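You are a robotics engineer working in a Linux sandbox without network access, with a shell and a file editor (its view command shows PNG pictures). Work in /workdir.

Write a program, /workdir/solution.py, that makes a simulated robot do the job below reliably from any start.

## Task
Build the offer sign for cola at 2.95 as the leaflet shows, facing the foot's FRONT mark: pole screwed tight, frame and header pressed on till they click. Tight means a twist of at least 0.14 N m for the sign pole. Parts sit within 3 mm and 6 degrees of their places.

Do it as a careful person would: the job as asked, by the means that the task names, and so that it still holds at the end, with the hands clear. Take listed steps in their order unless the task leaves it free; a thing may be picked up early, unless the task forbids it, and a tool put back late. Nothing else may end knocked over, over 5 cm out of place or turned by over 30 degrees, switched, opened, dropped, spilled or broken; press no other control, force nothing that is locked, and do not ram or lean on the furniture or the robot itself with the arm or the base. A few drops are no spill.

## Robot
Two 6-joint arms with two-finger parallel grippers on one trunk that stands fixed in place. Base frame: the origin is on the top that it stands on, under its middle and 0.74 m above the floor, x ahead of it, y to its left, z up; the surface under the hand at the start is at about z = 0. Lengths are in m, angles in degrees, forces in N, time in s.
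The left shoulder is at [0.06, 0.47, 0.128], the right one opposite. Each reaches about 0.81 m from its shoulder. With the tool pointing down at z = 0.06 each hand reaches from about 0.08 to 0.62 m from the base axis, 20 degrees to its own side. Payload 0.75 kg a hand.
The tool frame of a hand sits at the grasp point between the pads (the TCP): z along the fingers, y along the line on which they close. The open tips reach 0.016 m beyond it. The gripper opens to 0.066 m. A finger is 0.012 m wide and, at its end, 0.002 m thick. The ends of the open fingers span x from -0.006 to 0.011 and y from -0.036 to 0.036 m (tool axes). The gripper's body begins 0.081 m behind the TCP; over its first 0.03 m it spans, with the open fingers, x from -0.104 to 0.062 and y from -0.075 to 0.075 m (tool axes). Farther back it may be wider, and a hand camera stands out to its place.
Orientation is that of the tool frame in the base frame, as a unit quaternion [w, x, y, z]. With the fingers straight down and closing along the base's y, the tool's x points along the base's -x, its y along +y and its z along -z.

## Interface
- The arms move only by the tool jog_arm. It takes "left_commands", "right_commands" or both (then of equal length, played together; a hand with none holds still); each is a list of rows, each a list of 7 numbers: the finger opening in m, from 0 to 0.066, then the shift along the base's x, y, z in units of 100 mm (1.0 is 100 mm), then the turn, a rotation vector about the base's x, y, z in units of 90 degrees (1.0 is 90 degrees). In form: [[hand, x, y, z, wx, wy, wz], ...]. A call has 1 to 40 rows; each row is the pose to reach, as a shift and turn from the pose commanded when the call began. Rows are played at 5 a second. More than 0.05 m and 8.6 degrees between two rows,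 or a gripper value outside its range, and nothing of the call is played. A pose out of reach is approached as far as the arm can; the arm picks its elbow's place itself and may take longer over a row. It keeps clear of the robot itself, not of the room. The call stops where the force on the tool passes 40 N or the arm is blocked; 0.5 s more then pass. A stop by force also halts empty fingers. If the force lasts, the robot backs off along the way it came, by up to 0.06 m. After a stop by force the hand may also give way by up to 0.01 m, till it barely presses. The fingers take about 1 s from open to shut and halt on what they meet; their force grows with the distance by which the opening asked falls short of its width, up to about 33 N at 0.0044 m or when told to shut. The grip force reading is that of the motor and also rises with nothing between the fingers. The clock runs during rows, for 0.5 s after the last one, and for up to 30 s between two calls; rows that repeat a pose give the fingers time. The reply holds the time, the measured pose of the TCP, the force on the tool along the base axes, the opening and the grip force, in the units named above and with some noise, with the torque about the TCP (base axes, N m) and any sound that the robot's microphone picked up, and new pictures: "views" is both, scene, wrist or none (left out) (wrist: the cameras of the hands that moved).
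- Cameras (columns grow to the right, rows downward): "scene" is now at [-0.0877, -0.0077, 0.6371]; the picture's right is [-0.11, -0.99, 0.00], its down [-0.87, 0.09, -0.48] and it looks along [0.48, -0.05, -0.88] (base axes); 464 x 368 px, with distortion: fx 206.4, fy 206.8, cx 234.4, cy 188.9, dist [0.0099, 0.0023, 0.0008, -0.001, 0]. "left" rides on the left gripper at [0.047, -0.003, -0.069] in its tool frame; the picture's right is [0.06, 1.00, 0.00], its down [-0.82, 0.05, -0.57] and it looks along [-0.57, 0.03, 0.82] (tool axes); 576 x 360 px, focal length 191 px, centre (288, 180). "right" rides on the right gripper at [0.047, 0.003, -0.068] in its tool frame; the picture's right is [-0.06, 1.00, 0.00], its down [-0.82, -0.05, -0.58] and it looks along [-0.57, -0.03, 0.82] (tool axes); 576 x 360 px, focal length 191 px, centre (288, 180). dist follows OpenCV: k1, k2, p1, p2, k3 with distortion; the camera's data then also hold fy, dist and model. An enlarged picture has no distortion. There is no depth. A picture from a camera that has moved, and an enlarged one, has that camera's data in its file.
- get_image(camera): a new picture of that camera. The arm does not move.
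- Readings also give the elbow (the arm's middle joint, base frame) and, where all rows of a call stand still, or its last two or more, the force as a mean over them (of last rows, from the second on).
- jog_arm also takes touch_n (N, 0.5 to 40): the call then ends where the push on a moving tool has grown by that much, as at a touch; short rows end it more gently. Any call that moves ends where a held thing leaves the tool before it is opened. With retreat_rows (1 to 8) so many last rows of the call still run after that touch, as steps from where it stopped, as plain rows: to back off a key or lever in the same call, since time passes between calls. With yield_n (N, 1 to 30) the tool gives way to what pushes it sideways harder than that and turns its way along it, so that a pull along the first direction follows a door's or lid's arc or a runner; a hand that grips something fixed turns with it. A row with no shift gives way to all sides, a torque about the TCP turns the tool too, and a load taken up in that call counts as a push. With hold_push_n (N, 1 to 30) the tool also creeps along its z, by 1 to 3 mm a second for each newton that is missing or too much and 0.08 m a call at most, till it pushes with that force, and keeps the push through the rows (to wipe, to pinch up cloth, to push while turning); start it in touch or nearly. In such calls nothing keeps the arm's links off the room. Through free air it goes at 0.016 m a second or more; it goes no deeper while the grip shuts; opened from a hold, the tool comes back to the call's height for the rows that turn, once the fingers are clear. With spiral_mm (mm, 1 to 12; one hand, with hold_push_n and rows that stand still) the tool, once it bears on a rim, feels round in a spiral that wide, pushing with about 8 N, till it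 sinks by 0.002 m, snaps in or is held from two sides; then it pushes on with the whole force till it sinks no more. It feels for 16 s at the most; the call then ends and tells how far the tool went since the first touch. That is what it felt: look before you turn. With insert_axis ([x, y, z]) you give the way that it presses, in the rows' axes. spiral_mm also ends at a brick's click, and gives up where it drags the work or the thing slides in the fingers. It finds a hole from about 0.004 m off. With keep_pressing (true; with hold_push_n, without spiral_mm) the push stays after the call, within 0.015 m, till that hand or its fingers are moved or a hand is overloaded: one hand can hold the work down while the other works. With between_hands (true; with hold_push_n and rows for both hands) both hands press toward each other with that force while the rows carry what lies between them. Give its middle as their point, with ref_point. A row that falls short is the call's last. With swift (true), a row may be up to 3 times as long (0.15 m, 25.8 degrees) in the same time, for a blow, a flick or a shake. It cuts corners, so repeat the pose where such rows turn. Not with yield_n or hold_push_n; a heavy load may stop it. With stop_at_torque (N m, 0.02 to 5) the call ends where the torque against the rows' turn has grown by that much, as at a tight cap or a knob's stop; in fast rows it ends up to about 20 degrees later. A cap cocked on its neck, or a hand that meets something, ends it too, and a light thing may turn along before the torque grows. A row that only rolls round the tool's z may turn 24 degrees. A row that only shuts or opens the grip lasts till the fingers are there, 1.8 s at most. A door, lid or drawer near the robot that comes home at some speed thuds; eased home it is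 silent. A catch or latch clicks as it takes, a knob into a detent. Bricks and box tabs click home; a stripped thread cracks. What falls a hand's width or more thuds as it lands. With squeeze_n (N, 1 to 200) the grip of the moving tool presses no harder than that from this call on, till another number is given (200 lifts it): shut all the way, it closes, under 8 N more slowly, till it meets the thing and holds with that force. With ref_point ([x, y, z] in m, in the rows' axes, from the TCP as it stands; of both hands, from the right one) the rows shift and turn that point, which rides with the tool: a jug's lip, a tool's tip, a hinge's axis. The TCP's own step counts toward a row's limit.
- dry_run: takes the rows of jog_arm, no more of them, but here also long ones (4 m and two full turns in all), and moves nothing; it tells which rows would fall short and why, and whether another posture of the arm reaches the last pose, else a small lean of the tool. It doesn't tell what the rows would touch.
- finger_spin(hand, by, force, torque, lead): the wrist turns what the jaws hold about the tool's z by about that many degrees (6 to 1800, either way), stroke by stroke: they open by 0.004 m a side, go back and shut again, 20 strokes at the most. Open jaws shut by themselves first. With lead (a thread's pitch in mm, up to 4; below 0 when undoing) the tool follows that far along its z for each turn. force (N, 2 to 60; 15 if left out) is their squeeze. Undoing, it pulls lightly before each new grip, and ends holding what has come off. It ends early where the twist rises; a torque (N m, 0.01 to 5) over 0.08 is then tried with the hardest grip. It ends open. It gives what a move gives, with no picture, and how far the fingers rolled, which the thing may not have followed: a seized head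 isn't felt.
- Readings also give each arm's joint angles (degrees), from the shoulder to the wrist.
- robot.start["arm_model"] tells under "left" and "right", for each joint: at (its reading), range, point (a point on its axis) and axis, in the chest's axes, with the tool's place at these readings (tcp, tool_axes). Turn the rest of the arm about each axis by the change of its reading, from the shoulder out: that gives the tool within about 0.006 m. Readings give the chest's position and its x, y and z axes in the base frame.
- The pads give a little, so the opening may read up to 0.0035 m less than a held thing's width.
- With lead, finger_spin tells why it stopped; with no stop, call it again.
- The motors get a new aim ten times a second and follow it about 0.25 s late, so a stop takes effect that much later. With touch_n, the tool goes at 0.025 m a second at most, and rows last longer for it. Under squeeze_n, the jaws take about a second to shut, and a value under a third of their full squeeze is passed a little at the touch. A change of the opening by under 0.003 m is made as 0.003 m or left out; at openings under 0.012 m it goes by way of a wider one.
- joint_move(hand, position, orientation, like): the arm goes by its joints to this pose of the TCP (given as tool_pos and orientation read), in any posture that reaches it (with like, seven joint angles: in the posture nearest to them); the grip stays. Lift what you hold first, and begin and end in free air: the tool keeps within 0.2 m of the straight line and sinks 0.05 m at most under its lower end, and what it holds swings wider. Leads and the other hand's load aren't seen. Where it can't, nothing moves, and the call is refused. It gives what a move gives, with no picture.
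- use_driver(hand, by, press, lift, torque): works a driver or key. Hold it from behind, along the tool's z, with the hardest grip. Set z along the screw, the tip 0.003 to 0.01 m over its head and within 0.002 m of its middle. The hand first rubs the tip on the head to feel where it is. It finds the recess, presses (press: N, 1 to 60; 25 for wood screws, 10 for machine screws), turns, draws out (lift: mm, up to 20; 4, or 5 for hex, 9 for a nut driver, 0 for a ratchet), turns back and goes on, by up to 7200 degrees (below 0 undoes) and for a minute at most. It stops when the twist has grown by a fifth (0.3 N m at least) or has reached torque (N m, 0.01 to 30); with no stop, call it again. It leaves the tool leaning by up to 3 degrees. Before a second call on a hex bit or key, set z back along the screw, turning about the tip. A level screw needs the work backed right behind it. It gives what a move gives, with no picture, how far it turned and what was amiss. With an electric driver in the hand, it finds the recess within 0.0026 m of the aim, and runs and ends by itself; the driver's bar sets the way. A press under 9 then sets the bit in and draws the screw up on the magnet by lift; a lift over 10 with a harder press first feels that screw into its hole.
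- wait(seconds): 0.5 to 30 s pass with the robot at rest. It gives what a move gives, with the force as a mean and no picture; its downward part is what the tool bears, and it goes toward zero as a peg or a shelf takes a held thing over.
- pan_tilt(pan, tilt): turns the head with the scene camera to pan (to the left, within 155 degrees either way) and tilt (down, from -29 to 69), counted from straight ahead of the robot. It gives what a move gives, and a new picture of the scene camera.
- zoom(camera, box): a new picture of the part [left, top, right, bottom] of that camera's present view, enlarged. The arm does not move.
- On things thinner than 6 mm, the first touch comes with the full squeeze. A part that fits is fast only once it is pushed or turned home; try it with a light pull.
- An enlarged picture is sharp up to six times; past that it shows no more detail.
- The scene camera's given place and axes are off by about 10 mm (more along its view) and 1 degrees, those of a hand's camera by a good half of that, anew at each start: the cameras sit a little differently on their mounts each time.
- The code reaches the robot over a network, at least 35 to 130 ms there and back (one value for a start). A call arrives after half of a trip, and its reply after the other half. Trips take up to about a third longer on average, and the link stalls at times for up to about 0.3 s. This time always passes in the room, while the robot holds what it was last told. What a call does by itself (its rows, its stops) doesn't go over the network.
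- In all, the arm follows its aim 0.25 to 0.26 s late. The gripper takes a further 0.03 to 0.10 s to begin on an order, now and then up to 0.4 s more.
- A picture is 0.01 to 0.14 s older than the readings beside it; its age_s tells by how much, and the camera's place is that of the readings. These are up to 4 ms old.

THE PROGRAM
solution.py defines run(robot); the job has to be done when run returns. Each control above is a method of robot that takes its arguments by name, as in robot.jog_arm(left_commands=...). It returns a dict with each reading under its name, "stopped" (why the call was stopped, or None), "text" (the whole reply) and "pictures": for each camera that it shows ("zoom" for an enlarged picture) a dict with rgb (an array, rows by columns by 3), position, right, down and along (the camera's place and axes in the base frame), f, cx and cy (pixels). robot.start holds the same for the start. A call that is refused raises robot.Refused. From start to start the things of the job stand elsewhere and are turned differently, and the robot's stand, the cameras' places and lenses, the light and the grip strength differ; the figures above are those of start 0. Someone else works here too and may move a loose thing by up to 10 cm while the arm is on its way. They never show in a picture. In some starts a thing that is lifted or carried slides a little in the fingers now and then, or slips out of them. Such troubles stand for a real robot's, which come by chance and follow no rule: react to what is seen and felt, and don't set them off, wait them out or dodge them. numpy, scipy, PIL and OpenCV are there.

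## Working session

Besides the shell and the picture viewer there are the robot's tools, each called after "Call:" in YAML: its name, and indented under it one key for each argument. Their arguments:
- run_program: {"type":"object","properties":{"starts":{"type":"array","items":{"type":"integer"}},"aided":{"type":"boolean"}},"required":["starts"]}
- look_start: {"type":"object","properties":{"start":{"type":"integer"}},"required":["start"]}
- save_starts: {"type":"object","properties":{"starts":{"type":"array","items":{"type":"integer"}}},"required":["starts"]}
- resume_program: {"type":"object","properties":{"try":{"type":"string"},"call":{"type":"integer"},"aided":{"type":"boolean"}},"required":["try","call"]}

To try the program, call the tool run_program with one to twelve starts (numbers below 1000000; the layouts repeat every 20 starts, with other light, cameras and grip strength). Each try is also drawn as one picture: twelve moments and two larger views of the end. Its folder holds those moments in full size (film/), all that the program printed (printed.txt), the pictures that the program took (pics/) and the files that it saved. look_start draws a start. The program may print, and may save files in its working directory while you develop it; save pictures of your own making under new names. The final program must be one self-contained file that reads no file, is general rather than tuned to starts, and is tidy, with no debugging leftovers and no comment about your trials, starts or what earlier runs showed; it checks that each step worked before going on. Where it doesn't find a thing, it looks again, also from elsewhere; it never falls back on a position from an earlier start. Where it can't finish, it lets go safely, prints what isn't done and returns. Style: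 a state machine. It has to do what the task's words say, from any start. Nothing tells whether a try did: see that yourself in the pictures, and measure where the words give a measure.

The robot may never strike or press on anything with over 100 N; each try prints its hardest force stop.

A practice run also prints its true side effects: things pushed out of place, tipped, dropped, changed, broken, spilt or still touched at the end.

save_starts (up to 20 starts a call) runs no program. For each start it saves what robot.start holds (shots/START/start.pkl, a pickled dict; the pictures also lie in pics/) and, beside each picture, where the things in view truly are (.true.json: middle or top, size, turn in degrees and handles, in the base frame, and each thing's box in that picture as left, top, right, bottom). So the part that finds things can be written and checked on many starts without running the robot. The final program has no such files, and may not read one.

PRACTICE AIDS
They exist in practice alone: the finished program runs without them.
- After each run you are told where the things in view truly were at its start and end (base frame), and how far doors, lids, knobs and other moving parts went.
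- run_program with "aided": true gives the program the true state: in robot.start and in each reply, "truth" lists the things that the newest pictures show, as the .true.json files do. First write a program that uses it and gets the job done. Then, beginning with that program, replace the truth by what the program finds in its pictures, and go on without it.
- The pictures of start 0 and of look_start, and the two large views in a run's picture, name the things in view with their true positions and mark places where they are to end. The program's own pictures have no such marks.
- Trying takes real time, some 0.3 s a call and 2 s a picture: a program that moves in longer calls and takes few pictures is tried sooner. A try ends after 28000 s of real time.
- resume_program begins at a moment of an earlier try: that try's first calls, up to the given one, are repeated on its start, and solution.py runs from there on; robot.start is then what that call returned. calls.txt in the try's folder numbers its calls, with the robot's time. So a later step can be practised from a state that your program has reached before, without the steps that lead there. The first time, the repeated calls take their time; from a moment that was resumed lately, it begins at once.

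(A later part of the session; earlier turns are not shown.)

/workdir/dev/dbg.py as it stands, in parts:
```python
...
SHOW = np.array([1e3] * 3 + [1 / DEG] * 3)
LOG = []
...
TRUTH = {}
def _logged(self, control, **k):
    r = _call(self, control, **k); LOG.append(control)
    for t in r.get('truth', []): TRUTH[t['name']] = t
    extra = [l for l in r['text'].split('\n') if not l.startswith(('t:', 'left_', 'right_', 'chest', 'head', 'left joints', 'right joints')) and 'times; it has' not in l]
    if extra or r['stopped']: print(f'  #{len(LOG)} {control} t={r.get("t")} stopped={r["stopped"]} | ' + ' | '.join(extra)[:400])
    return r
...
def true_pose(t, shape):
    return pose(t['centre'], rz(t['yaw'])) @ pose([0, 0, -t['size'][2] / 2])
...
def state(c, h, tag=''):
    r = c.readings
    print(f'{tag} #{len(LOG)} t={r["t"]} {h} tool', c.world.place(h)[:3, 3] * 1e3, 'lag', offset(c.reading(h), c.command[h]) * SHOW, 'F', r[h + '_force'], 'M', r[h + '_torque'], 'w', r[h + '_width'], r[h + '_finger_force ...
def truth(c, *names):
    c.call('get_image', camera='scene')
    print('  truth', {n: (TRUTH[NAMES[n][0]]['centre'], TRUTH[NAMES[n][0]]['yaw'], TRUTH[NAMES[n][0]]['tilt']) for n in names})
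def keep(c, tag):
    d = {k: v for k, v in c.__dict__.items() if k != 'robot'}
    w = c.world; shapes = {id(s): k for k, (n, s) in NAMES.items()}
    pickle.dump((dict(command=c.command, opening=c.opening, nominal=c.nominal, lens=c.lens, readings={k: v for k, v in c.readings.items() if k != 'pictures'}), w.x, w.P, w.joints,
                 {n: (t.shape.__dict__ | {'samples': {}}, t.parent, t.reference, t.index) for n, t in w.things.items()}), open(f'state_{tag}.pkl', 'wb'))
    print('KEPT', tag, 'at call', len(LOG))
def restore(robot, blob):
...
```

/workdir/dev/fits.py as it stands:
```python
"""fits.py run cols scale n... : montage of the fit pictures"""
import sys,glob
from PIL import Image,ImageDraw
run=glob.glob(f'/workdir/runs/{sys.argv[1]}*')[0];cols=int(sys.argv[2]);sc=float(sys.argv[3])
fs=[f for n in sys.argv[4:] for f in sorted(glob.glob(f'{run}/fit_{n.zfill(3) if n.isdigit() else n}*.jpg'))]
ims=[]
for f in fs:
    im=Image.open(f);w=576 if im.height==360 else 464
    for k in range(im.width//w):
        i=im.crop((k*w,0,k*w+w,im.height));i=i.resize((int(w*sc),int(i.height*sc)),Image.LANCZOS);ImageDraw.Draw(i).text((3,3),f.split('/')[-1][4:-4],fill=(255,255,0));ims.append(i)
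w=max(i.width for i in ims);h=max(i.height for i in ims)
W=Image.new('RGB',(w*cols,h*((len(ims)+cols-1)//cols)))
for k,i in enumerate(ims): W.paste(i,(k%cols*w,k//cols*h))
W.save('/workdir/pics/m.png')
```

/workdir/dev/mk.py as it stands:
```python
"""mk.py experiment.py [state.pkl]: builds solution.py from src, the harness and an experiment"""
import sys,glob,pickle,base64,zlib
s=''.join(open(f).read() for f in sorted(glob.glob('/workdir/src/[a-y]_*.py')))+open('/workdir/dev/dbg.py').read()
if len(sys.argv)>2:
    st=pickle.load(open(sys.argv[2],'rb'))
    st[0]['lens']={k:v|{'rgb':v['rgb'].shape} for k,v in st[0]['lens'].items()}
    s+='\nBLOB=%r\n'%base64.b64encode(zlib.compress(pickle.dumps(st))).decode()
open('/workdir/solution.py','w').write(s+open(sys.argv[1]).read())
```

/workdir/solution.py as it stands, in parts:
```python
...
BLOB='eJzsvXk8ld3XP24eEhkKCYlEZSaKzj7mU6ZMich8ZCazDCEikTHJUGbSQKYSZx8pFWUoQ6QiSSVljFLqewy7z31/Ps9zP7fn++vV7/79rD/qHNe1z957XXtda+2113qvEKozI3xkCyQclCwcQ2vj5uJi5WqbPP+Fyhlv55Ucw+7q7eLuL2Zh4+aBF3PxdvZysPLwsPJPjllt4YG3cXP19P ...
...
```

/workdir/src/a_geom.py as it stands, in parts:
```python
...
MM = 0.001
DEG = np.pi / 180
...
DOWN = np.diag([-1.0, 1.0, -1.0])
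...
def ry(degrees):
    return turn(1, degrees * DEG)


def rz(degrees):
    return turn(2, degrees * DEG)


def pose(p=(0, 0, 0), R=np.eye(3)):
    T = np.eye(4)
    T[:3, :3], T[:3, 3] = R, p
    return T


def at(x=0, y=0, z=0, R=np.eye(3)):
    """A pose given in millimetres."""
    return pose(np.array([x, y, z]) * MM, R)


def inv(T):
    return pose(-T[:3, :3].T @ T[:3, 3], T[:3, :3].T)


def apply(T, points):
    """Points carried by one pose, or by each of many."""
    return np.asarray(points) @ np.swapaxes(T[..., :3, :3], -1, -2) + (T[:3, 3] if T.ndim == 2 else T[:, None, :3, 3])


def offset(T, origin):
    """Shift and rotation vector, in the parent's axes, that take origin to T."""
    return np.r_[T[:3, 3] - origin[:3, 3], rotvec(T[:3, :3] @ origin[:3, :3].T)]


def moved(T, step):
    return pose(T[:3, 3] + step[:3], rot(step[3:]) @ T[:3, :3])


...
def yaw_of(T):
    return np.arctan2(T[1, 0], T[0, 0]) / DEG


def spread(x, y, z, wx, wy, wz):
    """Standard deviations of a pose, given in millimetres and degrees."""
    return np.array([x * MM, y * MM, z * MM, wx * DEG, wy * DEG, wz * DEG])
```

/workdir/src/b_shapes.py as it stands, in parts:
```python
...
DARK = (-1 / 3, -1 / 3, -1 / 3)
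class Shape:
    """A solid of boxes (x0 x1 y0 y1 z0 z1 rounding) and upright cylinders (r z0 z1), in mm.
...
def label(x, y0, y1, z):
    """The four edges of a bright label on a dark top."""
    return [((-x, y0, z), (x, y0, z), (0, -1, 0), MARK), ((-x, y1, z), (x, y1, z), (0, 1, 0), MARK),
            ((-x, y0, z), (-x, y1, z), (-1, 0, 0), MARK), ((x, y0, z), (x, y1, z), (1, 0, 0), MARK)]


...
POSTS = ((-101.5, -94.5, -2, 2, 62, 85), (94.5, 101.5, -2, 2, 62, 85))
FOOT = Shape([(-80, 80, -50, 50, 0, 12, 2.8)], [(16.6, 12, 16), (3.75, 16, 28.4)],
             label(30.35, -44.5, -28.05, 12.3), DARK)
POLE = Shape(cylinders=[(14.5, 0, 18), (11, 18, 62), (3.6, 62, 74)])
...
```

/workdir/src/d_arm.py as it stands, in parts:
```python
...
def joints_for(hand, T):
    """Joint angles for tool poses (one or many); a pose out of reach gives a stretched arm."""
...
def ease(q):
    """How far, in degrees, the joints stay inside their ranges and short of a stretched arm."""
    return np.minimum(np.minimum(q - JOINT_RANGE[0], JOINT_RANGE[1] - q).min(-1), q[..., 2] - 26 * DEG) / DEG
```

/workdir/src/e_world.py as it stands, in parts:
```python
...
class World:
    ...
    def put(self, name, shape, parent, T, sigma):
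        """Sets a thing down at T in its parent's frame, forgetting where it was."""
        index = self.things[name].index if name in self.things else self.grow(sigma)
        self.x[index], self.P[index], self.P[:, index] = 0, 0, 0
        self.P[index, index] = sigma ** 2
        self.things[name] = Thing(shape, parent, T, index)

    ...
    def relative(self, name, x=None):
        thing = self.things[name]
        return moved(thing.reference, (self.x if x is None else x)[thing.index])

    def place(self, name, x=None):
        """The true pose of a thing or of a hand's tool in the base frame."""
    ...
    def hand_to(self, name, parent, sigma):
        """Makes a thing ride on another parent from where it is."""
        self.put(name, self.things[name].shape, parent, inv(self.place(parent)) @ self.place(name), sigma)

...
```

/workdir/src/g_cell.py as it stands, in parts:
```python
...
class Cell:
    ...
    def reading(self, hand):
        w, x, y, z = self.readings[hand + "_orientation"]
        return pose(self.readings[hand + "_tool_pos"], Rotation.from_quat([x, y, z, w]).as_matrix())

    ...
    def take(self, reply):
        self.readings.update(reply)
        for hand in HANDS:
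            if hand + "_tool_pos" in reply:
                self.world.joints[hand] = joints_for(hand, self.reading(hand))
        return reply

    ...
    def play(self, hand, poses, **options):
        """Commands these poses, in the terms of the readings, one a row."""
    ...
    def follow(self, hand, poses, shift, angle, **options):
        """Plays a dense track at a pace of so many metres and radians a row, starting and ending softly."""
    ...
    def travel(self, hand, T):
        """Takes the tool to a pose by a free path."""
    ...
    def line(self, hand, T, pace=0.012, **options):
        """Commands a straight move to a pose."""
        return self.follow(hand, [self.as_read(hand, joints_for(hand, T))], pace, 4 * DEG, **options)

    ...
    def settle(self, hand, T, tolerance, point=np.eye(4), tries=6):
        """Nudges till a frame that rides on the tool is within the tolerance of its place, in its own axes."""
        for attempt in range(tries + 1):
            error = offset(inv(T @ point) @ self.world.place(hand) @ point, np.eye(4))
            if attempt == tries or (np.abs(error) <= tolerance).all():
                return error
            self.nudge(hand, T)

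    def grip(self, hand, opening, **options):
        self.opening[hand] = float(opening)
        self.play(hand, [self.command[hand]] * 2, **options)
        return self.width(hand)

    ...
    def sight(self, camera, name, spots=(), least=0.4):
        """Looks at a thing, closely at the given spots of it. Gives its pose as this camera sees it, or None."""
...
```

```bash
cd /workdir; head -9 runs/011_start13/printed.txt | cut -c1-500; cut -c1-100 runs/011_start13/calls.txt | tail -22 | tr '\n' ';'
```

```text
  #1 left sees foot: q 0.91 off [-0.11  1.13  1.14  0.11  0.17 -0.04] chi 1.9 sd [0.07 0.08 0.2  0.28 0.35 0.08]
  #3 left sees foot: q 0.90 off [-0.28  0.5   0.95  0.07  0.13 -0.04] chi 1.0 sd [0.08 0.1  0.21 0.29 0.34 0.09]
[ 0.62 -1.29 -0.16 -0.47  0.15  0.09]
hover #9 t=37.9 left tool [260.91   3.83  87.19] lag [-2.63  3.3  -9.56  1.22  1.52  0.1 ] F [0.3, -0.8, -2.5] M [0.05, 0.03, 0.02] w 0.0206 30.2
    pole in foot [ -0.11  -1.43  35.85  -0.41   0.25 -30.93]
  #10 jog_arm t=40.7 stopped=stopped in row 11 (left hand): the force on the tool changed by as much as was asked; the commanded pose now lies on the row's line, as far along as the tool got | stopped in row 11 (left hand): the force on the tool changed by as much as was asked; the commanded pose now lies on the row's line, as far along as the tool got
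touch #10 t=40.7 left tool [262.31   3.71  75.68] lag [0. 0. 0. 0. 0. 0.] F [0.8, -0.1, -1.0] M [-0.14, -0.06, 0.03] w 0.0206 30.1
    pole in foot [  1.63  -0.07  24.38   0.06  -0.78 -30.99]
still #11 t=41.9 left tool [262.31   3.71  75.78] lag [0.  0.  0.1 0.  0.  0. ] F [0.4, 0.1, -2.2] M [-0.06, -0.12, -0.02] w 0.0206 29.9
24 29.8 s zoom;25 29.9 s zoom;26 31.3 s jog_arm;27 31.4 s zoom;28 32.8 s jog_arm;29 33.8 s jog_arm;30 34.8 s jog_arm;31 35.9 s jog_arm;32 36.9 s jog_arm;33 37.9 s jog_arm;34 40.7 s jog_arm;35 41.9 s jog_arm;36 42.1 s zoom;37 42.3 s get_image;38 60.4 s jog_arm;39 60.5 s get_image;40 123.9 s finger_spin;41 124.0 s get_image;42 186.1 s finger_spin;43 186.2 s get_image;44 248.1 s finger_spin;45 248.2 s get_image;
```

View /workdir/runs/011_start13/film.png

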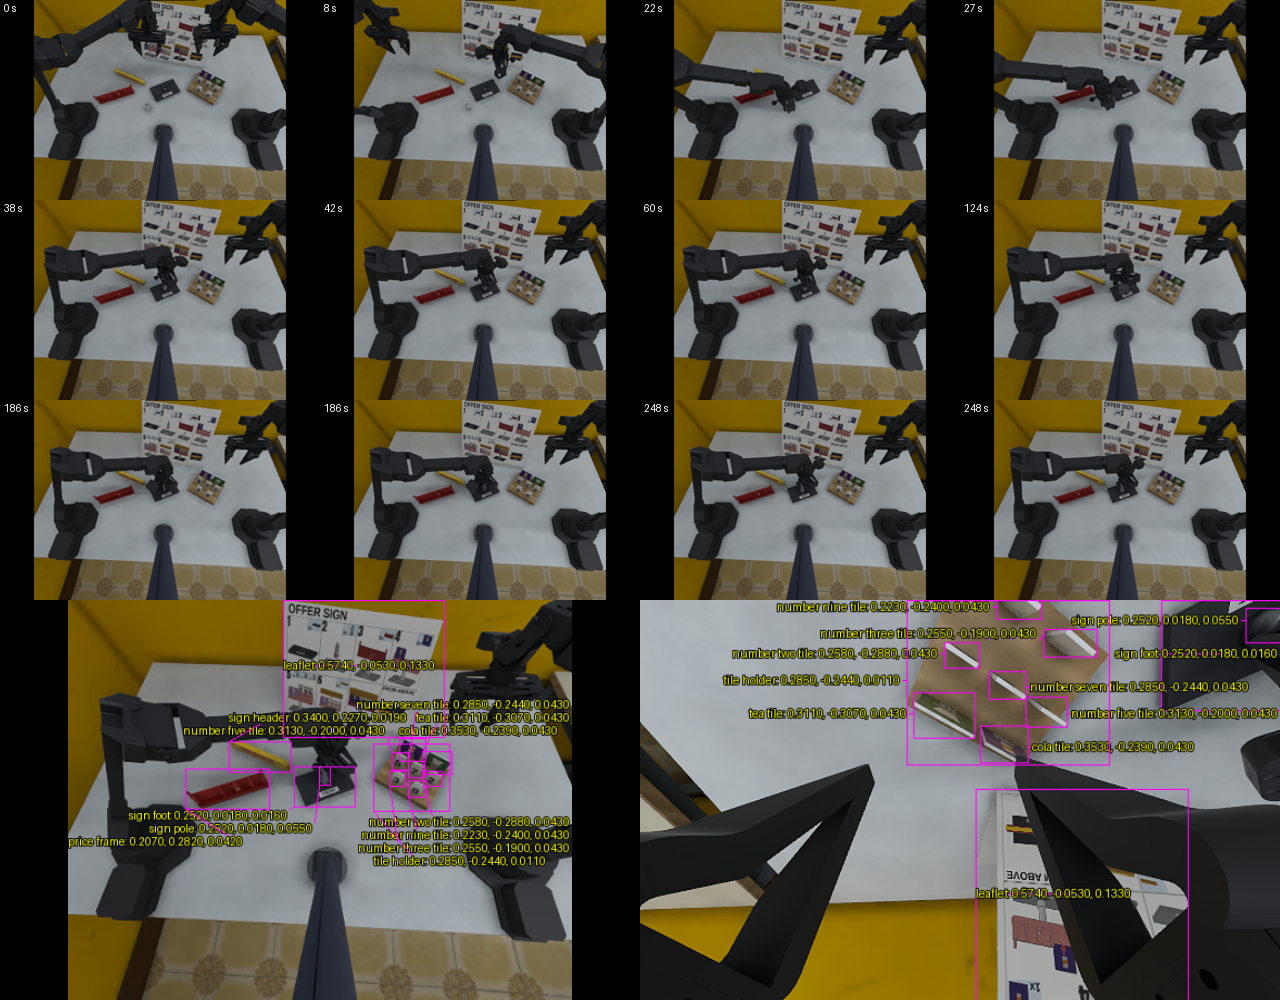

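```bash
cd /workdir; cat > dev/p3.py <<'E'
def run(robot):
    c=restore(robot,BLOB); w=c.world; h='left'
    def rel(tag): state(c,h,tag)
    def roll(deg,step=20,**k):
        T=c.command[h]; n=int(abs(deg)/step)+1
        return c.play(h,[T@at(R=rz(deg*(i+1)/n)) for i in range(n)],**k)
    c.grip(h,0.036); rel('open'); print(np.degrees(w.joints[h]))
    w.put('pole',POLE,'foot',at(0,0,22),spread(.2,.2,1,.3,.3,1))
    for i in range(8):
        roll(-150-np.degrees(w.joints[h][5])); 
        F=c.sight(h,'foot',least=.3)
        if F is None: F=w.place('foot')
        T=pose(apply(F,[0,0,(72-i)*MM]),rz(yaw_of(w.place(h))+180)@DOWN)
        print(c.settle(h,T,spread(.7,.7,3,.7,.7,5),at(z=16),tries=3)*SHOW)
        c.command[h]=moved(c.reading(h),0.3*offset(c.command[h],c.reading(h))) if 0 else c.command[h]
        c.grip(h,0); rel('shut')
        for k in range(3):
            r=roll(100,12,stop_at_torque=0.2); rel('  rolled %.0f'%np.degrees(w.joints[h][5]))
            if r['stopped']: break
        truth(c,'pole','foot')
        if r['stopped']: keep(c,'c'); break
        c.grip(h,0.036)
E
python3 dev/mk.py dev/p3.py runs/011_start13/state_b.pkl
```

```text
(no output)
```

Call:
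resume_program:
  try: "011_start13"
  call: 39
  aided: true

```text
start 13: the program ran to its end; ended at 141 s after 52 calls; force stops 0; side effects: offer pole is still touched; picture: runs/012_start13/film.png
truly, at the start (base frame, m): sign foot middle [0.263, 0.002, 0.016], turned -63.0 degrees; cola tile middle [0.353, -0.239, 0.043], turned -122.0 degrees; number two tile middle [0.258, -0.288, 0.043], turned -122.0 degrees; number nine tile middle [0.223, -0.24, 0.043], turned -122.0 degrees; number five tile middle [0.313, -0.2, 0.043], turned -122.0 degrees; sign pole middle [0.139, 0.091, 0.037], turned -94.0 degrees; price frame middle [0.207, 0.282, 0.042], turned -67.0 degrees; sign header middle [0.34, 0.227, 0.019], turned -114.0 degrees; number three tile middle [0.255, -0.19, 0.043], turned -122.0 degrees; number seven tile middle [0.285, -0.244, 0.043], turned -122.0 degrees; tea tile middle [0.311, -0.307, 0.043], turned -122.0 degrees; tile holder middle [0.285, -0.244, 0.011], turned -122.0 degrees; leaflet middle [0.574, -0.053, 0.133], turned -101.0 degrees
truly, at the end (base frame, m): sign foot middle [0.258, 0.001, 0.016], turned -68.0 degrees; cola tile middle [0.353, -0.239, 0.043], turned -122.0 degrees; number two tile middle [0.258, -0.288, 0.043], turned -122.0 degrees; number nine tile middle [0.223, -0.24, 0.043], turned -122.0 degrees; number five tile middle [0.313, -0.2, 0.043], turned -122.0 degrees; sign pole middle [0.258, 0.001, 0.055], turned -133.0 degrees; price frame middle [0.207, 0.282, 0.042], turned -67.0 degrees; sign header middle [0.34, 0.227, 0.019], turned -114.0 degrees; tea tile middle [0.311, -0.307, 0.043], turned -122.0 degrees; number three tile middle [0.255, -0.19, 0.043], turned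 -122.0 degrees; number seven tile middle [0.285, -0.244, 0.043], turned -122.0 degrees; tile holder middle [0.285, -0.244, 0.011], turned -122.0 degrees; leaflet middle [0.574, -0.053, 0.133], turned -101.0 degrees
7] lag [ 18.95   5.79 -17.35   3.24   1.24   1.84] F [-0.7, 1.8, 0.5] M [-0.02, -0.01, 0.04] w 0.0208 30.4
  rolled -51 #29 t=105.2 left tool [262.26   1.56  68.34] lag [ 19.25   5.19 -17.75   2.17  -0.09   2.41] F [-0.2, -3.0, 0.7] M [-0.01, 0.08, 0.04] w 0.0208 29.8
  rolled 50 #30 t=107.6 left tool [261.42   1.26  68.28] lag [ 18.55   4.79 -17.55   0.58   1.24   2.27] F [1.1, -1.0, 0.0] M [0.01, 0.22, 0.03] w 0.0208 30.0
  rolled 150 #31 t=110.0 left tool [261.42   4.23  68.01] lag [ 18.45   7.69 -17.85   2.3    2.21   2.22] F [-3.2, 4.2, -2.2] M [0.03, -0.09, 0.08] w 0.0208 30.0
  #32 get_image t=None stopped=None | taken
  truth {'pole': ([0.263, 0.003, 0.056], 93.0, 0), 'foot': ([0.263, 0.003, 0.016], -60.0, 0)}
  #35 left sees foot: q 0.93 off [0.26 2.63 0.69 0.15 0.11 1.57] chi 19.5 sd [0.05 0.06 0.14 0.17 0.21 0.06]
[-1.24  0.14  1.15 -0.38 -0.15 -0.06]
shut #39 t=119.8 left tool [262.23   5.19  68.65] lag [18.88  4.77 -9.6   2.19  1.02  1.74] F [-2.4, 4.3, 1.2] M [-0.03, 0.13, -0.02] w 0.0208 30.0
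  rolled -51 #40 t=122.2 left tool [263.36   2.76  68.22] lag [ 20.08   2.47 -10.1    0.81  -0.58   2.4 ] F [0.7, -5.5, 7.2] M [0.31, 0.13, 0.03] w 0.0208 29.8
  rolled 50 #41 t=124.6 left tool [260.84   1.87  67.67] lag [ 17.68   1.47 -10.4   -0.33   0.96   2.86] F [-0.6, -1.4, 1.2] M [0.06, 0.21, 0.13] w 0.0208 29.8
  rolled 150 #42 t=128.2 left tool [260.81   2.34  67.77] lag [ 17.58   1.87 -10.3    0.93   1.7    2.36] F [-1.4, -0.4, 0.1] M [0.02, -0.22, 0.08] w 0.0171 29.7
  #43 get_image t=None stopped=None | taken
  truth {'pole': ([0.254, 0.008, 0.055], -133.0, 0), 'foot': ([0.254, 0.008, 0.016], -68.0, 0)}
  #46 left sees foot: q 0.11 off [-3.7  -1.14  0.46  0.11  0.1  -0.02] chi 13.0 sd [0.25 0.24 0.39 0.35 0.41 0.31]
[ 1.41  1.25  0.17 -0.08  0.24  0.16]
shut #50 t=137.9 left tool [253.91  -1.72  67.9 ] lag [  7.66   2.05 -10.55   2.52   1.39   0.31] F [-6.2, 5.6, 2.5] M [0.01, 0.01, -0.04] w 0.0205 30.0
  #51 jog_arm t=140.4 stopped=stopped in row 6 (left hand): the torque grew by the amount asked; the commanded pose is now the measured one | stopped in row 6 (left hand): the torque grew by the amount asked; the commanded pose is now the measured one
  rolled -102 #51 t=140.4 left tool [244.06  -5.76  68.13] lag [0. 0. 0. 0. 0. 0.] F [-0.9, 1.4, -3.8] M [0.13, 0.17, -0.05] w 0.0147 30.3
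  #52 get_image t=None stopped=None | taken
  truth {'pole': ([0.258, 0.001, 0.055], -133.0, 0), 'foot': ([0.258, 0.001, 0.016], -68.0, 0)}
KEPT c at call 52
```

```bash
cd /workdir; cut -c1-230 runs/012_start13/printed.txt | grep -v "taken" | head -60
```

```text
open #1 t=61.7 left tool [269.52   4.66  61.78] lag [ 8.    0.3  -7.5  -0.2  -0.12  0.93] F [-4.8, 1.8, 2.3] M [0.08, 0.08, 0.02] w 0.0362 1.1
[-64.88  33.52  72.02  -2.87  72.59  -7.19]
  #3 left sees foot: q 0.89 off [ 2.04 -5.19  0.38 -0.01 -0.01  1.18] chi 25.6 sd [0.07 0.09 0.1  0.19 0.19 0.06]
[ 1.42 -0.   -2.09  0.09  0.43 -0.16]
shut #7 t=69.3 left tool [263.67  -2.74  74.62] lag [ 20.01   3.22 -20.94   2.95   1.32   1.43] F [3.2, -5.2, 0.8] M [-0.07, -0.05, -0.01] w 0.0208 30.2
  rolled -51 #8 t=71.7 left tool [264.24  -3.45  74.39] lag [ 20.61   2.62 -21.24   1.68  -0.28   2.12] F [3.8, -11.6, -0.4] M [0.32, 0.07, 0.04] w 0.0208 30.7
  rolled 50 #9 t=74.1 left tool [262.91  -3.67  74.14] lag [ 19.41   2.32 -21.24   0.39   1.14   2.37] F [4.2, -9.7, -0.3] M [0.12, 0.32, 0.03] w 0.0208 30.4
  rolled 150 #10 t=76.7 left tool [261.37   2.74  74.45] lag [ 17.71   8.62 -21.04   2.94   2.44   2.14] F [-3.5, 6.9, -4.7] M [-0.06, 0.03, 0.03] w 0.0208 29.7
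  truth {'pole': ([0.263, 0.001, 0.058], -30.0, 0), 'foot': ([0.263, 0.001, 0.016], -61.0, 0)}
  #14 left sees foot: q 0.92 off [0.65 1.83 0.66 0.41 0.21 1.13] chi 10.0 sd [0.05 0.06 0.15 0.17 0.23 0.06]
[-0.65 -0.55  1.84 -0.04  0.04 -0.38]
shut #17 t=85.8 left tool [262.2    3.33  69.3 ] lag [18.07  3.1  -6.82  1.64  0.63  1.68] F [-0.8, 1.9, 4.9] M [0.03, 0.03, 0.0] w 0.0206 30.0
  rolled -51 #18 t=88.3 left tool [263.25   1.03  69.05] lag [19.17  0.9  -7.12  0.56 -0.74  2.09] F [2.0, -5.8, 5.2] M [0.11, 0.06, 0.05] w 0.0206 30.0
  rolled 50 #19 t=90.7 left tool [260.7    0.33  68.19] lag [16.77  0.1  -7.72 -0.97  0.67  2.31] F [1.0, -2.8, 1.0] M [-0.03, 0.19, 0.0] w 0.0208 30.5
  rolled 150 #20 t=93.1 left tool [260.71   3.21  67.82] lag [16.67  2.9  -8.12  0.91  1.8   2.05] F [-1.5, 3.3, 1.3] M [-0.1, -0.04, 0.06] w 0.0208 29.7
  truth {'pole': ([0.263, 0.001, 0.057], 31.0, 0), 'foot': ([0.263, 0.001, 0.016], -61.0, 0)}
  #24 left sees foot: q 0.92 off [-0.02  0.94  0.5   0.23  0.11  0.92] chi 5.7 sd [0.05 0.07 0.14 0.18 0.21 0.06]
[-0.17  0.08  2.06 -0.01 -0.26 -0.16]
shut #28 t=102.8 left tool [262.     2.26  68.67] lag [ 18.95   5.79 -17.35   3.24   1.24   1.84] F [-0.7, 1.8, 0.5] M [-0.02, -0.01, 0.04] w 0.0208 30.4
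  rolled -51 #29 t=105.2 left tool [262.26   1.56  68.34] lag [ 19.25   5.19 -17.75   2.17  -0.09   2.41] F [-0.2, -3.0, 0.7] M [-0.01, 0.08, 0.04] w 0.0208 29.8
  rolled 50 #30 t=107.6 left tool [261.42   1.26  68.28] lag [ 18.55   4.79 -17.55   0.58   1.24   2.27] F [1.1, -1.0, 0.0] M [0.01, 0.22, 0.03] w 0.0208 30.0
  rolled 150 #31 t=110.0 left tool [261.42   4.23  68.01] lag [ 18.45   7.69 -17.85   2.3    2.21   2.22] F [-3.2, 4.2, -2.2] M [0.03, -0.09, 0.08] w 0.0208 30.0
  truth {'pole': ([0.263, 0.003, 0.056], 93.0, 0), 'foot': ([0.263, 0.003, 0.016], -60.0, 0)}
  #35 left sees foot: q 0.93 off [0.26 2.63 0.69 0.15 0.11 1.57] chi 19.5 sd [0.05 0.06 0.14 0.17 0.21 0.06]
[-1.24  0.14  1.15 -0.38 -0.15 -0.06]
shut #39 t=119.8 left tool [262.23   5.19  68.65] lag [18.88  4.77 -9.6   2.19  1.02  1.74] F [-2.4, 4.3, 1.2] M [-0.03, 0.13, -0.02] w 0.0208 30.0
  rolled -51 #40 t=122.2 left tool [263.36   2.76  68.22] lag [ 20.08   2.47 -10.1    0.81  -0.58   2.4 ] F [0.7, -5.5, 7.2] M [0.31, 0.13, 0.03] w 0.0208 29.8
  rolled 50 #41 t=124.6 left tool [260.84   1.87  67.67] lag [ 17.68   1.47 -10.4   -0.33   0.96   2.86] F [-0.6, -1.4, 1.2] M [0.06, 0.21, 0.13] w 0.0208 29.8
  rolled 150 #42 t=128.2 left tool [260.81   2.34  67.77] lag [ 17.58   1.87 -10.3    0.93   1.7    2.36] F [-1.4, -0.4, 0.1] M [0.02, -0.22, 0.08] w 0.0171 29.7
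  truth {'pole': ([0.254, 0.008, 0.055], -133.0, 0), 'foot': ([0.254, 0.008, 0.016], -68.0, 0)}
  #46 left sees foot: q 0.11 off [-3.7  -1.14  0.46  0.11  0.1  -0.02] chi 13.0 sd [0.25 0.24 0.39 0.35 0.41 0.31]
[ 1.41  1.25  0.17 -0.08  0.24  0.16]
shut #50 t=137.9 left tool [253.91  -1.72  67.9 ] lag [  7.66   2.05 -10.55   2.52   1.39   0.31] F [-6.2, 5.6, 2.5] M [0.01, 0.01, -0.04] w 0.0205 30.0
  #51 jog_arm t=140.4 stopped=stopped in row 6 (left hand): the torque grew by the amount asked; the commanded pose is now the measured one | stopped in row 6 (left hand): the torque grew by the amount asked; the commanded pose is
  rolled -102 #51 t=140.4 left tool [244.06  -5.76  68.13] lag [0. 0. 0. 0. 0. 0.] F [-0.9, 1.4, -3.8] M [0.13, 0.17, -0.05] w 0.0147 30.3
  truth {'pole': ([0.258, 0.001, 0.055], -133.0, 0), 'foot': ([0.258, 0.001, 0.016], -68.0, 0)}
KEPT c at call 52
```

```bash
cd /workdir; python3 - <<'E'
s=open('src/b_shapes.py').read()
s=s.replace('''FOOT = Shape([(-80, 80, -50, 50, 0, 12, 2.8)], [(16.6, 12, 16), (3.75, 16, 28.4)],
             label(30.35, -44.5, -28.05, 12.3), DARK)''','''FOOT = Shape([(-80, 80, -50, 50, 2, 14, 2.8)], [(16.6, 14, 18), (3.75, 18, 30.5)],
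             label(30.35, -44.5, -28.05, 14.3), DARK)''')
open('src/b_shapes.py','w').write(s)
s=open('dev/dbg.py').read()
s=s.replace("if extra or r['stopped']: print(f'  #{len(LOG)} {control} t={r.get(\"t\")} stopped={r[\"stopped\"]} | ' + ' | '.join(extra)[:400])","extra = [l for l in extra if l != 'taken' and l != r['stopped']]\n    if extra or r['stopped']: print(f'  #{len(LOG)} {control} t={r.get(\"t\")} stopped={r[\"stopped\"]} | ' + ' | '.join(extra)[:400])")
open('dev/dbg.py','w').write(s)
E
cat > dev/p4.py <<'E'
def run(robot):
    c=restore(robot,BLOB); w=c.world; h='left'
    def rel(tag): state(c,h,tag)
    def roll(deg,step=20,hold=0,**k):
        T=c.command[h]; n=int(abs(deg)/step)+1
        return c.play(h,[T@at(R=rz(deg*min(i+1,n)/n)) for i in range(n+hold)],**k)
    c.grip(h,0.06); rel('open')
    c.line(h,pose([0,0,0.07])@w.place(h)); truth(c,'foot','pole')
    w.put('foot',FOOT,None,true_pose(TRUTH['sign foot'],FOOT),spread(1,1,1,.2,.2,1)); w.put('pole',POLE,'foot',at(0,0,18),spread(.2,.2,.3,.3,.3,1))
    F=c.sight(h,'foot'); c.grip(h,0.045)
    def G(z): return pose(apply(F,[0,0,z*MM]),rz(yaw_of(w.place(h))+180)@DOWN)
    c.line(h,G(50)); F=c.sight(h,'foot'); print(c.settle(h,G(40),spread(.7,.7,2,.7,.7,5),at(z=16),tries=4)*SHOW)
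    c.grip(h,0); rel('shut'); q0=w.joints[h][5]
    for k in range(24):
        r=roll(2.9,1,hold=2); print('roll %.1f lag %.2f'%((w.joints[h][5]-q0)/DEG,offset(c.reading(h),c.command[h])[5]/DEG),r[h+'_torque'],r[h+'_force'],r[h+'_width'])
        if k%4==3: truth(c,'pole','foot')
    keep(c,'d')
    c.line(h,pose([-0.05,0.06,0])@w.place(h)); rel('dragged'); truth(c,'pole','foot')
    c.grip(h,0.06);c.line(h,pose([0,0,0.09])@w.place(h))
E
python3 dev/mk.py dev/p4.py runs/012_start13/state_c.pkl
```

```text
(no output)
```

Call:
resume_program:
  try: "012_start13"
  call: 91
  aided: true

```text
start 13: the program ran to its end; ended at 200 s after 45 calls; force stops 0; side effects: none; picture: runs/013_start13/film.png
truly, at the start (base frame, m): sign foot middle [0.263, 0.002, 0.016], turned -63.0 degrees; cola tile middle [0.353, -0.239, 0.043], turned -122.0 degrees; number two tile middle [0.258, -0.288, 0.043], turned -122.0 degrees; number nine tile middle [0.223, -0.24, 0.043], turned -122.0 degrees; number five tile middle [0.313, -0.2, 0.043], turned -122.0 degrees; sign pole middle [0.139, 0.091, 0.037], turned -94.0 degrees; price frame middle [0.207, 0.282, 0.042], turned -67.0 degrees; sign header middle [0.34, 0.227, 0.019], turned -114.0 degrees; number three tile middle [0.255, -0.19, 0.043], turned -122.0 degrees; number seven tile middle [0.285, -0.244, 0.043], turned -122.0 degrees; tea tile middle [0.311, -0.307, 0.043], turned -122.0 degrees; tile holder middle [0.285, -0.244, 0.011], turned -122.0 degrees; leaflet middle [0.574, -0.053, 0.133], turned -101.0 degrees
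truly, at the end (base frame, m): sign foot middle [0.261, -0.001, 0.016], turned -70.0 degrees; cola tile middle [0.353, -0.239, 0.043], turned -122.0 degrees; number two tile middle [0.258, -0.288, 0.043], turned -122.0 degrees; number nine tile middle [0.223, -0.24, 0.043], turned -122.0 degrees; number five tile middle [0.313, -0.2, 0.043], turned -122.0 degrees; sign pole middle [0.261, -0.001, 0.055], turned -133.0 degrees; price frame middle [0.207, 0.282, 0.042], turned -67.0 degrees; sign header middle [0.34, 0.227, 0.019], turned -114.0 degrees; tea tile middle [0.311, -0.307, 0.043], turned -122.0 degrees; number seven tile middle [0.285, -0.244, 0.043], turned -122.0 degrees; number three tile middle [0.255, -0.19, 0.043], turned -122.0 degrees; tile holder middle [0.285, -0.244, 0.011], turned -122.0 degrees; leaflet middle [0.574, -0.053, 0.133], turned -101.0 degrees
, 5.3, 1.4] M [-0.05, 0.01, 0.0] w 0.0274 29.8
roll 1.3 lag 2.55 [0.04, -0.06, 0.22] [-2.5, 4.5, 2.6] 0.0274
roll 3.3 lag 3.64 [-0.03, -0.09, 0.37] [-2.5, 5.1, 1.1] 0.0274
roll 5.8 lag 4.03 [0.2, 0.11, 0.44] [-0.2, 0.7, 4.1] 0.0274
roll 9.4 lag 3.26 [-0.21, -0.15, 0.39] [-3.9, 4.7, 0.7] 0.0277
  truth {'pole': ([0.258, 0.0, 0.055], -133.0, 0), 'foot': ([0.258, 0.0, 0.016], -68.0, 0)}
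roll 12.3 lag 3.21 [0.08, 0.09, 0.33] [-1.2, 1.3, 4.3] 0.0278
roll 15.3 lag 3.05 [0.18, 0.09, 0.32] [-0.3, 0.3, 5.5] 0.0278
roll 19.3 lag 1.88 [0.18, 0.08, 0.15] [-1.2, 0.7, 4.0] 0.0275
roll 22.2 lag 1.89 [0.03, -0.01, 0.18] [-3.0, 5.5, 3.5] 0.0272
  truth {'pole': ([0.258, 0.0, 0.055], -133.0, 0), 'foot': ([0.258, 0.0, 0.016], -68.0, 0)}
roll 24.8 lag 2.13 [-0.09, -0.05, 0.28] [-4.6, 6.7, 2.5] 0.027
roll 27.1 lag 2.62 [0.04, 0.03, 0.33] [-3.2, 4.8, 2.2] 0.027
roll 29.9 lag 2.64 [0.27, 0.0, 0.3] [-3.9, 3.2, 5.7] 0.027
roll 34.1 lag 1.29 [0.24, 0.01, 0.08] [-3.0, 5.4, 5.8] 0.0264
  truth {'pole': ([0.258, 0.0, 0.055], -133.0, 0), 'foot': ([0.258, 0.0, 0.016], -68.0, 0)}
roll 37.1 lag 1.32 [0.14, -0.1, 0.16] [-6.8, 9.5, 4.8] 0.0259
roll 40.5 lag 0.78 [0.07, -0.05, 0.06] [-6.8, 10.3, 5.0] 0.0253
roll 43.2 lag 1.04 [-0.04, -0.06, 0.09] [-7.3, 13.0, 1.2] 0.0248
roll 45.5 lag 1.75 [0.14, -0.06, 0.2] [-5.9, 9.7, 6.7] 0.0245
  truth {'pole': ([0.258, 0.0, 0.055], -133.0, 0), 'foot': ([0.258, 0.0, 0.016], -68.0, 0)}
roll 48.8 lag 1.31 [0.0, -0.09, 0.15] [-6.9, 9.7, 3.0] 0.024
roll 51.6 lag 1.45 [-0.01, -0.12, 0.23] [-6.9, 11.2, 3.3] 0.0237
roll 53.8 lag 2.14 [-0.09, -0.05, 0.32] [-7.6, 13.3, 1.1] 0.0234
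roll 58.1 lag 0.64 [0.02, -0.01, 0.08] [-5.0, 8.4, 6.1] 0.0166
  truth {'pole': ([0.263, -0.006, 0.055], -131.0, 0), 'foot': ([0.263, -0.006, 0.016], -68.0, 0)}
roll 61.6 lag 0.03 [0.46, -0.29, -0.01] [-8.5, 11.5, 6.8] 0.013
roll 63.5 lag 1.14 [0.19, -0.29, 0.17] [-7.6, 12.0, 5.6] 0.0125
roll 65.7 lag 1.79 [-0.36, -0.17, 0.23] [-7.5, 13.3, 1.4] 0.0123
roll 68.4 lag 2.21 [-0.33, -0.14, 0.25] [-7.0, 12.4, 0.0] 0.0122
  truth {'pole': ([0.265, -0.009, 0.055], -130.0, 0), 'foot': ([0.265, -0.009, 0.016], -69.0, 0)}
KEPT d at call 41
  #42 jog_arm t=195.1 stopped=stopped in row 6 (left hand): the held thing left the tool; the commanded pose is now the measured one | 
dragged #42 t=195.1 left tool [220.33  41.67  31.14] lag [0. 0. 0. 0. 0. 0.] F [-0.3, 1.7, 0.6] M [-0.11, -0.02, 0.01] w 0.0 23.8
  truth {'pole': ([0.261, -0.001, 0.055], -133.0, 0), 'foot': ([0.261, -0.001, 0.016], -70.0, 0)}
```

```bash
cd /workdir; cat > dev/p5.py <<'E'
def top(x,y,z,yaw=0,tilt=0): return at(x,y,z,rz(yaw)@DOWN@ry(tilt))
def best(c,h,Ts): return max(Ts,key=lambda T:ease(joints_for(h,T)))
def run(robot):
    c=restore(robot,BLOB); w=c.world; h='left'; c.take(robot.start); c.command[h]=c.reading(h); c.opening[h]=0.06
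    truth(c,'foot'); w.put('foot',FOOT,None,true_pose(TRUTH['sign foot'],FOOT),spread(1,1,1,.2,.2,1))
    g=max([top(0,0,22,y) for y in(0,180)],key=lambda g:min(ease(joints_for(h,w.place('frame')@g)),ease(joints_for(h,w.place('foot')@at(z=100)@g))+30))
    c.travel(h,w.place('frame')@at(z=110)@g); c.grip(h,0.045)
    T=c.sight(h,'frame',[(0,0,62),(80,0,62),(-80,0,62)])
    c.line(h,T@at(z=50)@g); T=c.sight(h,'frame'); 
    c.line(h,T@at(z=3)@g); print(c.settle(h,T@g,spread(2,1,3,.7,1,1),tries=3)*SHOW); state(c,h,'pre')
    c.grip(h,0); state(c,h,'shut'); w.hand_to('frame',h,spread(1,1,1,1,1,1))
    c.line(h,T@at(z=60)@g); c.sight(h,'frame',[(0,0,18),(60,0,40),(-60,0,40)]); print('in hand',offset(inv(w.relative('frame')),g)*SHOW)
    c.travel(h,w.place('foot')@at(z=125)@inv(w.relative('frame')))
    F=c.sight(h,'foot'); c.sight(h,'frame',[(0,0,18)]); print('in hand',offset(inv(w.relative('frame')),g)*SHOW)
    G=w.relative('frame')
    def rel(tag): state(c,h,tag); print('    frame in foot',offset(inv(F)@w.place('frame'),np.eye(4))*SHOW)
    c.line(h,F@at(z=104)@inv(G)); F=c.sight(h,'foot'); rel('hover'); keep(c,'e')
    print(c.settle(h,F@at(z=97)@inv(G),spread(.6,.6,3,.7,.7,1),G)*SHOW); rel('hover'); truth(c,'frame','foot')
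    for i in range(12):
        c.follow(h,[pose([0,0,-0.004])@c.command[h]],0.002,1); rel('down')
        if c.readings[h+'_force'][2]>30: break
    truth(c,'frame','foot'); c.sight(h,'frame',[(0,0,18)]); print('in hand',offset(inv(w.relative('frame')),g)*SHOW)
    keep(c,'f')
E
python3 dev/mk.py dev/p5.py runs/013_start13/state_d.pkl
```

```text
(no output)
```

Call:
resume_program:
  try: "013_start13"
  call: 136
  aided: true

```text
start 13: the program ran to its end; ended at 241 s after 42 calls; force stops 0; side effects: offer frame is still touched; picture: runs/014_start13/film.png
truly, at the start (base frame, m): sign foot middle [0.263, 0.002, 0.016], turned -63.0 degrees; cola tile middle [0.353, -0.239, 0.043], turned -122.0 degrees; number two tile middle [0.258, -0.288, 0.043], turned -122.0 degrees; number nine tile middle [0.223, -0.24, 0.043], turned -122.0 degrees; number five tile middle [0.313, -0.2, 0.043], turned -122.0 degrees; sign pole middle [0.139, 0.091, 0.037], turned -94.0 degrees; price frame middle [0.207, 0.282, 0.042], turned -67.0 degrees; sign header middle [0.34, 0.227, 0.019], turned -114.0 degrees; number three tile middle [0.255, -0.19, 0.043], turned -122.0 degrees; number seven tile middle [0.285, -0.244, 0.043], turned -122.0 degrees; tea tile middle [0.311, -0.307, 0.043], turned -122.0 degrees; tile holder middle [0.285, -0.244, 0.011], turned -122.0 degrees; leaflet middle [0.574, -0.053, 0.133], turned -101.0 degrees
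truly, at the end (base frame, m): sign foot middle [0.261, -0.001, 0.016], turned -70.0 degrees; cola tile middle [0.353, -0.239, 0.043], turned -122.0 degrees; number two tile middle [0.258, -0.288, 0.043], turned -122.0 degrees; number nine tile middle [0.223, -0.24, 0.043], turned -122.0 degrees; number five tile middle [0.313, -0.2, 0.043], turned -122.0 degrees; sign pole middle [0.261, -0.001, 0.055], turned -133.0 degrees; price frame middle [0.262, -0.002, 0.133], turned -71.0 degrees; sign header middle [0.34, 0.227, 0.019], turned -114.0 degrees; tea tile middle [0.311, -0.307, 0.043], turned -122.0 degrees; number seven tile middle [0.285, -0.244, 0.043], turned -122.0 degrees; number three tile middle [0.255, -0.19, 0.043], turned -122.0 degrees; tile holder middle [0.285, -0.244, 0.011], turned -122.0 degrees; leaflet middle [0.574, -0.053, 0.133], turned -101.0 degrees
] M [0.05, -0.03, 0.02] w 0.0237 29.9
    frame in foot [-0.12 -0.26 94.65 -0.06  0.32  0.07]
  truth {'frame': ([0.261, 0.001, 0.136], -70.0, 0), 'foot': ([0.261, -0.001, 0.016], -70.0, 0)}
down #30 t=227.5 left tool [260.48  -0.73 112.6 ] lag [ 0.38 -2.84  8.48 -0.85  1.09 -0.19] F [1.0, -3.7, -1.3] M [0.1, 0.02, -0.02] w 0.0237 29.7
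    frame in foot [ 2.13  0.16 93.64  0.03 -0.17 -0.35]
down #31 t=228.9 left tool [260.17  -0.43 110.89] lag [ 0.08 -2.54 10.78 -1.01  1.05 -0.19] F [0.9, -1.4, 5.3] M [0.15, 0.08, -0.03] w 0.0237 29.9
    frame in foot [ 1.8  -0.04 91.94 -0.   -0.33 -0.37]
down #32 t=230.3 left tool [260.17  -0.34 110.91] lag [ 0.08 -2.44 14.78 -1.14  0.86 -0.18] F [0.4, -0.8, 10.0] M [0.24, 0.09, -0.02] w 0.0237 30.1
    frame in foot [ 1.79  0.04 91.96  0.14 -0.52 -0.38]
down #33 t=231.7 left tool [260.06  -0.15 110.89] lag [-0.02 -2.24 18.78 -1.61  0.76 -0.18] F [0.4, -1.0, 12.7] M [0.26, 0.05, 0.03] w 0.0237 30.1
    frame in foot [ 1.74 -0.03 91.96  0.06 -1.   -0.4 ]
down #34 t=233.1 left tool [260.06  -0.07 110.9 ] lag [-0.02 -2.14 22.78 -1.9   0.54 -0.18] F [-1.9, 3.7, 13.9] M [0.3, 0.08, 0.0] w 0.0237 30.1
    frame in foot [ 1.79  0.04 91.98  0.17 -1.34 -0.41]
down #35 t=234.6 left tool [259.95   0.02 110.79] lag [-0.12 -2.04 26.68 -2.21  0.47 -0.17] F [-2.6, 3.1, 19.2] M [0.32, 0.07, 0.03] w 0.0237 30.0
    frame in foot [ 1.78 -0.05 91.88  0.12 -1.66 -0.43]
down #36 t=236.0 left tool [259.85   0.02 110.78] lag [-0.22 -2.04 30.68 -2.37  0.44 -0.17] F [-4.8, 7.1, 21.8] M [0.36, 0.13, 0.02] w 0.0237 30.4
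    frame in foot [ 1.81 -0.16 91.88  0.09 -1.82 -0.43]
down #37 t=237.4 left tool [259.74   0.2  110.88] lag [-0.32 -1.84 34.78 -2.82  0.18 -0.17] F [-3.8, 8.8, 25.0] M [0.44, 0.12, -0.02] w 0.0237 30.6
    frame in foot [ 1.78 -0.18 92.    0.18 -2.33 -0.45]
down #38 t=238.8 left tool [259.83  -0.1  110.57] lag [-0.22 -2.14 38.48 -2.98  0.15 -0.33] F [-5.8, 12.7, 29.0] M [0.5, 0.2, -0.04] w 0.0237 30.6
    frame in foot [ 2.16 -0.21 91.69  0.15 -2.49 -0.62]
down #39 t=240.2 left tool [260.2   -1.11 109.85] lag [ 0.18 -3.14 41.78 -3.3   0.08 -0.39] F [-4.6, 11.9, 31.7] M [0.48, 0.24, -0.05] w 0.0237 30.3
    frame in foot [ 3.34 -0.22 90.98  0.1  -2.81 -0.69]
  truth {'frame': ([0.262, -0.002, 0.133], -71.0, 2), 'foot': ([0.261, -0.001, 0.016], -70.0, 0)}
  #42 left sees frame: q 0.26 off [ 0.09  0.07  0.02 -0.01  0.11  0.14] chi 2.7 sd [0.11 0.29 0.21 0.16 0.13 0.08]
in hand [-1.36 -0.11 -1.35 -0.25  0.11 -0.01]
KEPT f at call 42
```

```bash
cd /workdir; cut -c1-200 runs/014_start13/printed.txt | head -30; python3 dev/fits.py 014 4 0.66 '0[0-2]'
```

```text
  truth {'foot': ([0.261, -0.001, 0.016], -70.0, 0)}
  #6 left sees frame: q 0.67 off [ 0.8   1.95 -1.43  0.47  0.   -0.79] chi 4.3 sd [0.12 0.27 0.45 0.16 0.09 0.03]
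  #8 left sees frame: q 0.61 off [-0.06 -0.44 -1.03  0.3   0.01 -0.2 ] chi 1.7 sd [0.21 0.5  0.53 0.26 0.17 0.06]
[-0.01  0.88  0.48  0.34 -0.45  0.36]
pre #10 t=209.3 left tool [208.17 282.3   20.6 ] lag [ 1.69 -3.44 20.07 -2.66  0.48 -0.31] F [1.3, -0.6, 1.6] M [0.1, 0.09, -0.04] w 0.0453 0.1
shut #11 t=210.7 left tool [207.98 282.38  20.31] lag [ 1.49 -3.34 19.77 -2.57  0.42 -0.31] F [-0.3, -0.3, 6.2] M [0.1, -0.04, 0.02] w 0.0237 29.6
  #16 left sees frame: q 0.43 off [ 1.31 -1.27 -0.26 -0.27 -0.15 -0.48] chi 3.5 sd [0.12 0.34 0.24 0.13 0.11 0.03]
in hand [-1.22 -0.11 -1.41 -0.22  0.17 -0.01]
  #18 left sees foot: q 0.89 off [-0.64  1.28 -2.01 -0.48 -0.2  -0.16] chi 4.2 sd [0.08 0.2  0.24 0.3  0.43 0.08]
  #20 left sees frame: q 0.43 off [ 0.05 -0.09 -0.09  0.07 -0.02  0.01] chi 0.4 sd [0.11 0.28 0.2  0.14 0.11 0.06]
in hand [-1.36 -0.11 -1.35 -0.24  0.11 -0.01]
  #22 left sees foot: q 0.78 off [-0.61  0.25 -1.29  0.07  0.06 -0.23] chi 1.6 sd [0.07 0.17 0.24 0.29 0.42 0.1 ]
hover #22 t=219.4 left tool [260.41   1.11 127.76] lag [ 0.89 -2.36  5.06 -0.84  1.14 -0.02] F [2.6, -5.3, 0.3] M [0.08, 0.0, 0.02] w 0.0237 29.6
    frame in foot [  0.59   0.24 108.83  -1.31  -0.75   0.18]
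KEPT e at call 22
[-0.12 -0.26 -2.34 -0.06  0.33  0.07]
hover #28 t=225.9 left tool [259.41   1.08 113.62] lag [-0.72 -1.04  5.48 -0.41  1.35  0.22] F [-1.2, 2.9, -1.5] M [0.05, -0.03, 0.02] w 0.0237 29.9
    frame in foot [-0.12 -0.26 94.65 -0.06  0.32  0.07]
  truth {'frame': ([0.261, 0.001, 0.136], -70.0, 0), 'foot': ([0.261, -0.001, 0.016], -70.0, 0)}
down #30 t=227.5 left tool [260.48  -0.73 112.6 ] lag [ 0.38 -2.84  8.48 -0.85  1.09 -0.19] F [1.0, -3.7, -1.3] M [0.1, 0.02, -0.02] w 0.0237 29.7
    frame in foot [ 2.13  0.16 93.64  0.03 -0.17 -0.35]
down #31 t=228.9 left tool [260.17  -0.43 110.89] lag [ 0.08 -2.54 10.78 -1.01  1.05 -0.19] F [0.9, -1.4, 5.3] M [0.15, 0.08, -0.03] w 0.0237 29.9
    frame in foot [ 1.8  -0.04 91.94 -0.   -0.33 -0.37]
down #32 t=230.3 left tool [260.17  -0.34 110.91] lag [ 0.08 -2.44 14.78 -1.14  0.86 -0.18] F [0.4, -0.8, 10.0] M [0.24, 0.09, -0.02] w 0.0237 30.1
    frame in foot [ 1.79  0.04 91.96  0.14 -0.52 -0.38]
down #33 t=231.7 left tool [260.06  -0.15 110.89] lag [-0.02 -2.24 18.78 -1.61  0.76 -0.18] F [0.4, -1.0, 12.7] M [0.26, 0.05, 0.03] w 0.0237 30.1
    frame in foot [ 1.74 -0.03 91.96  0.06 -1.   -0.4 ]
down #34 t=233.1 left tool [260.06  -0.07 110.9 ] lag [-0.02 -2.14 22.78 -1.9   0.54 -0.18] F [-1.9, 3.7, 13.9] M [0.3, 0.08, 0.0] w 0.0237 30.1
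    frame in foot [ 1.79  0.04 91.98  0.17 -1.34 -0.41]
down #35 t=234.6 left tool [259.95   0.02 110.79] lag [-0.12 -2.04 26.68 -2.21  0.47 -0.17] F [-2.6, 3.1, 19.2] M [0.32, 0.07, 0.03] w 0.0237 30.0
```

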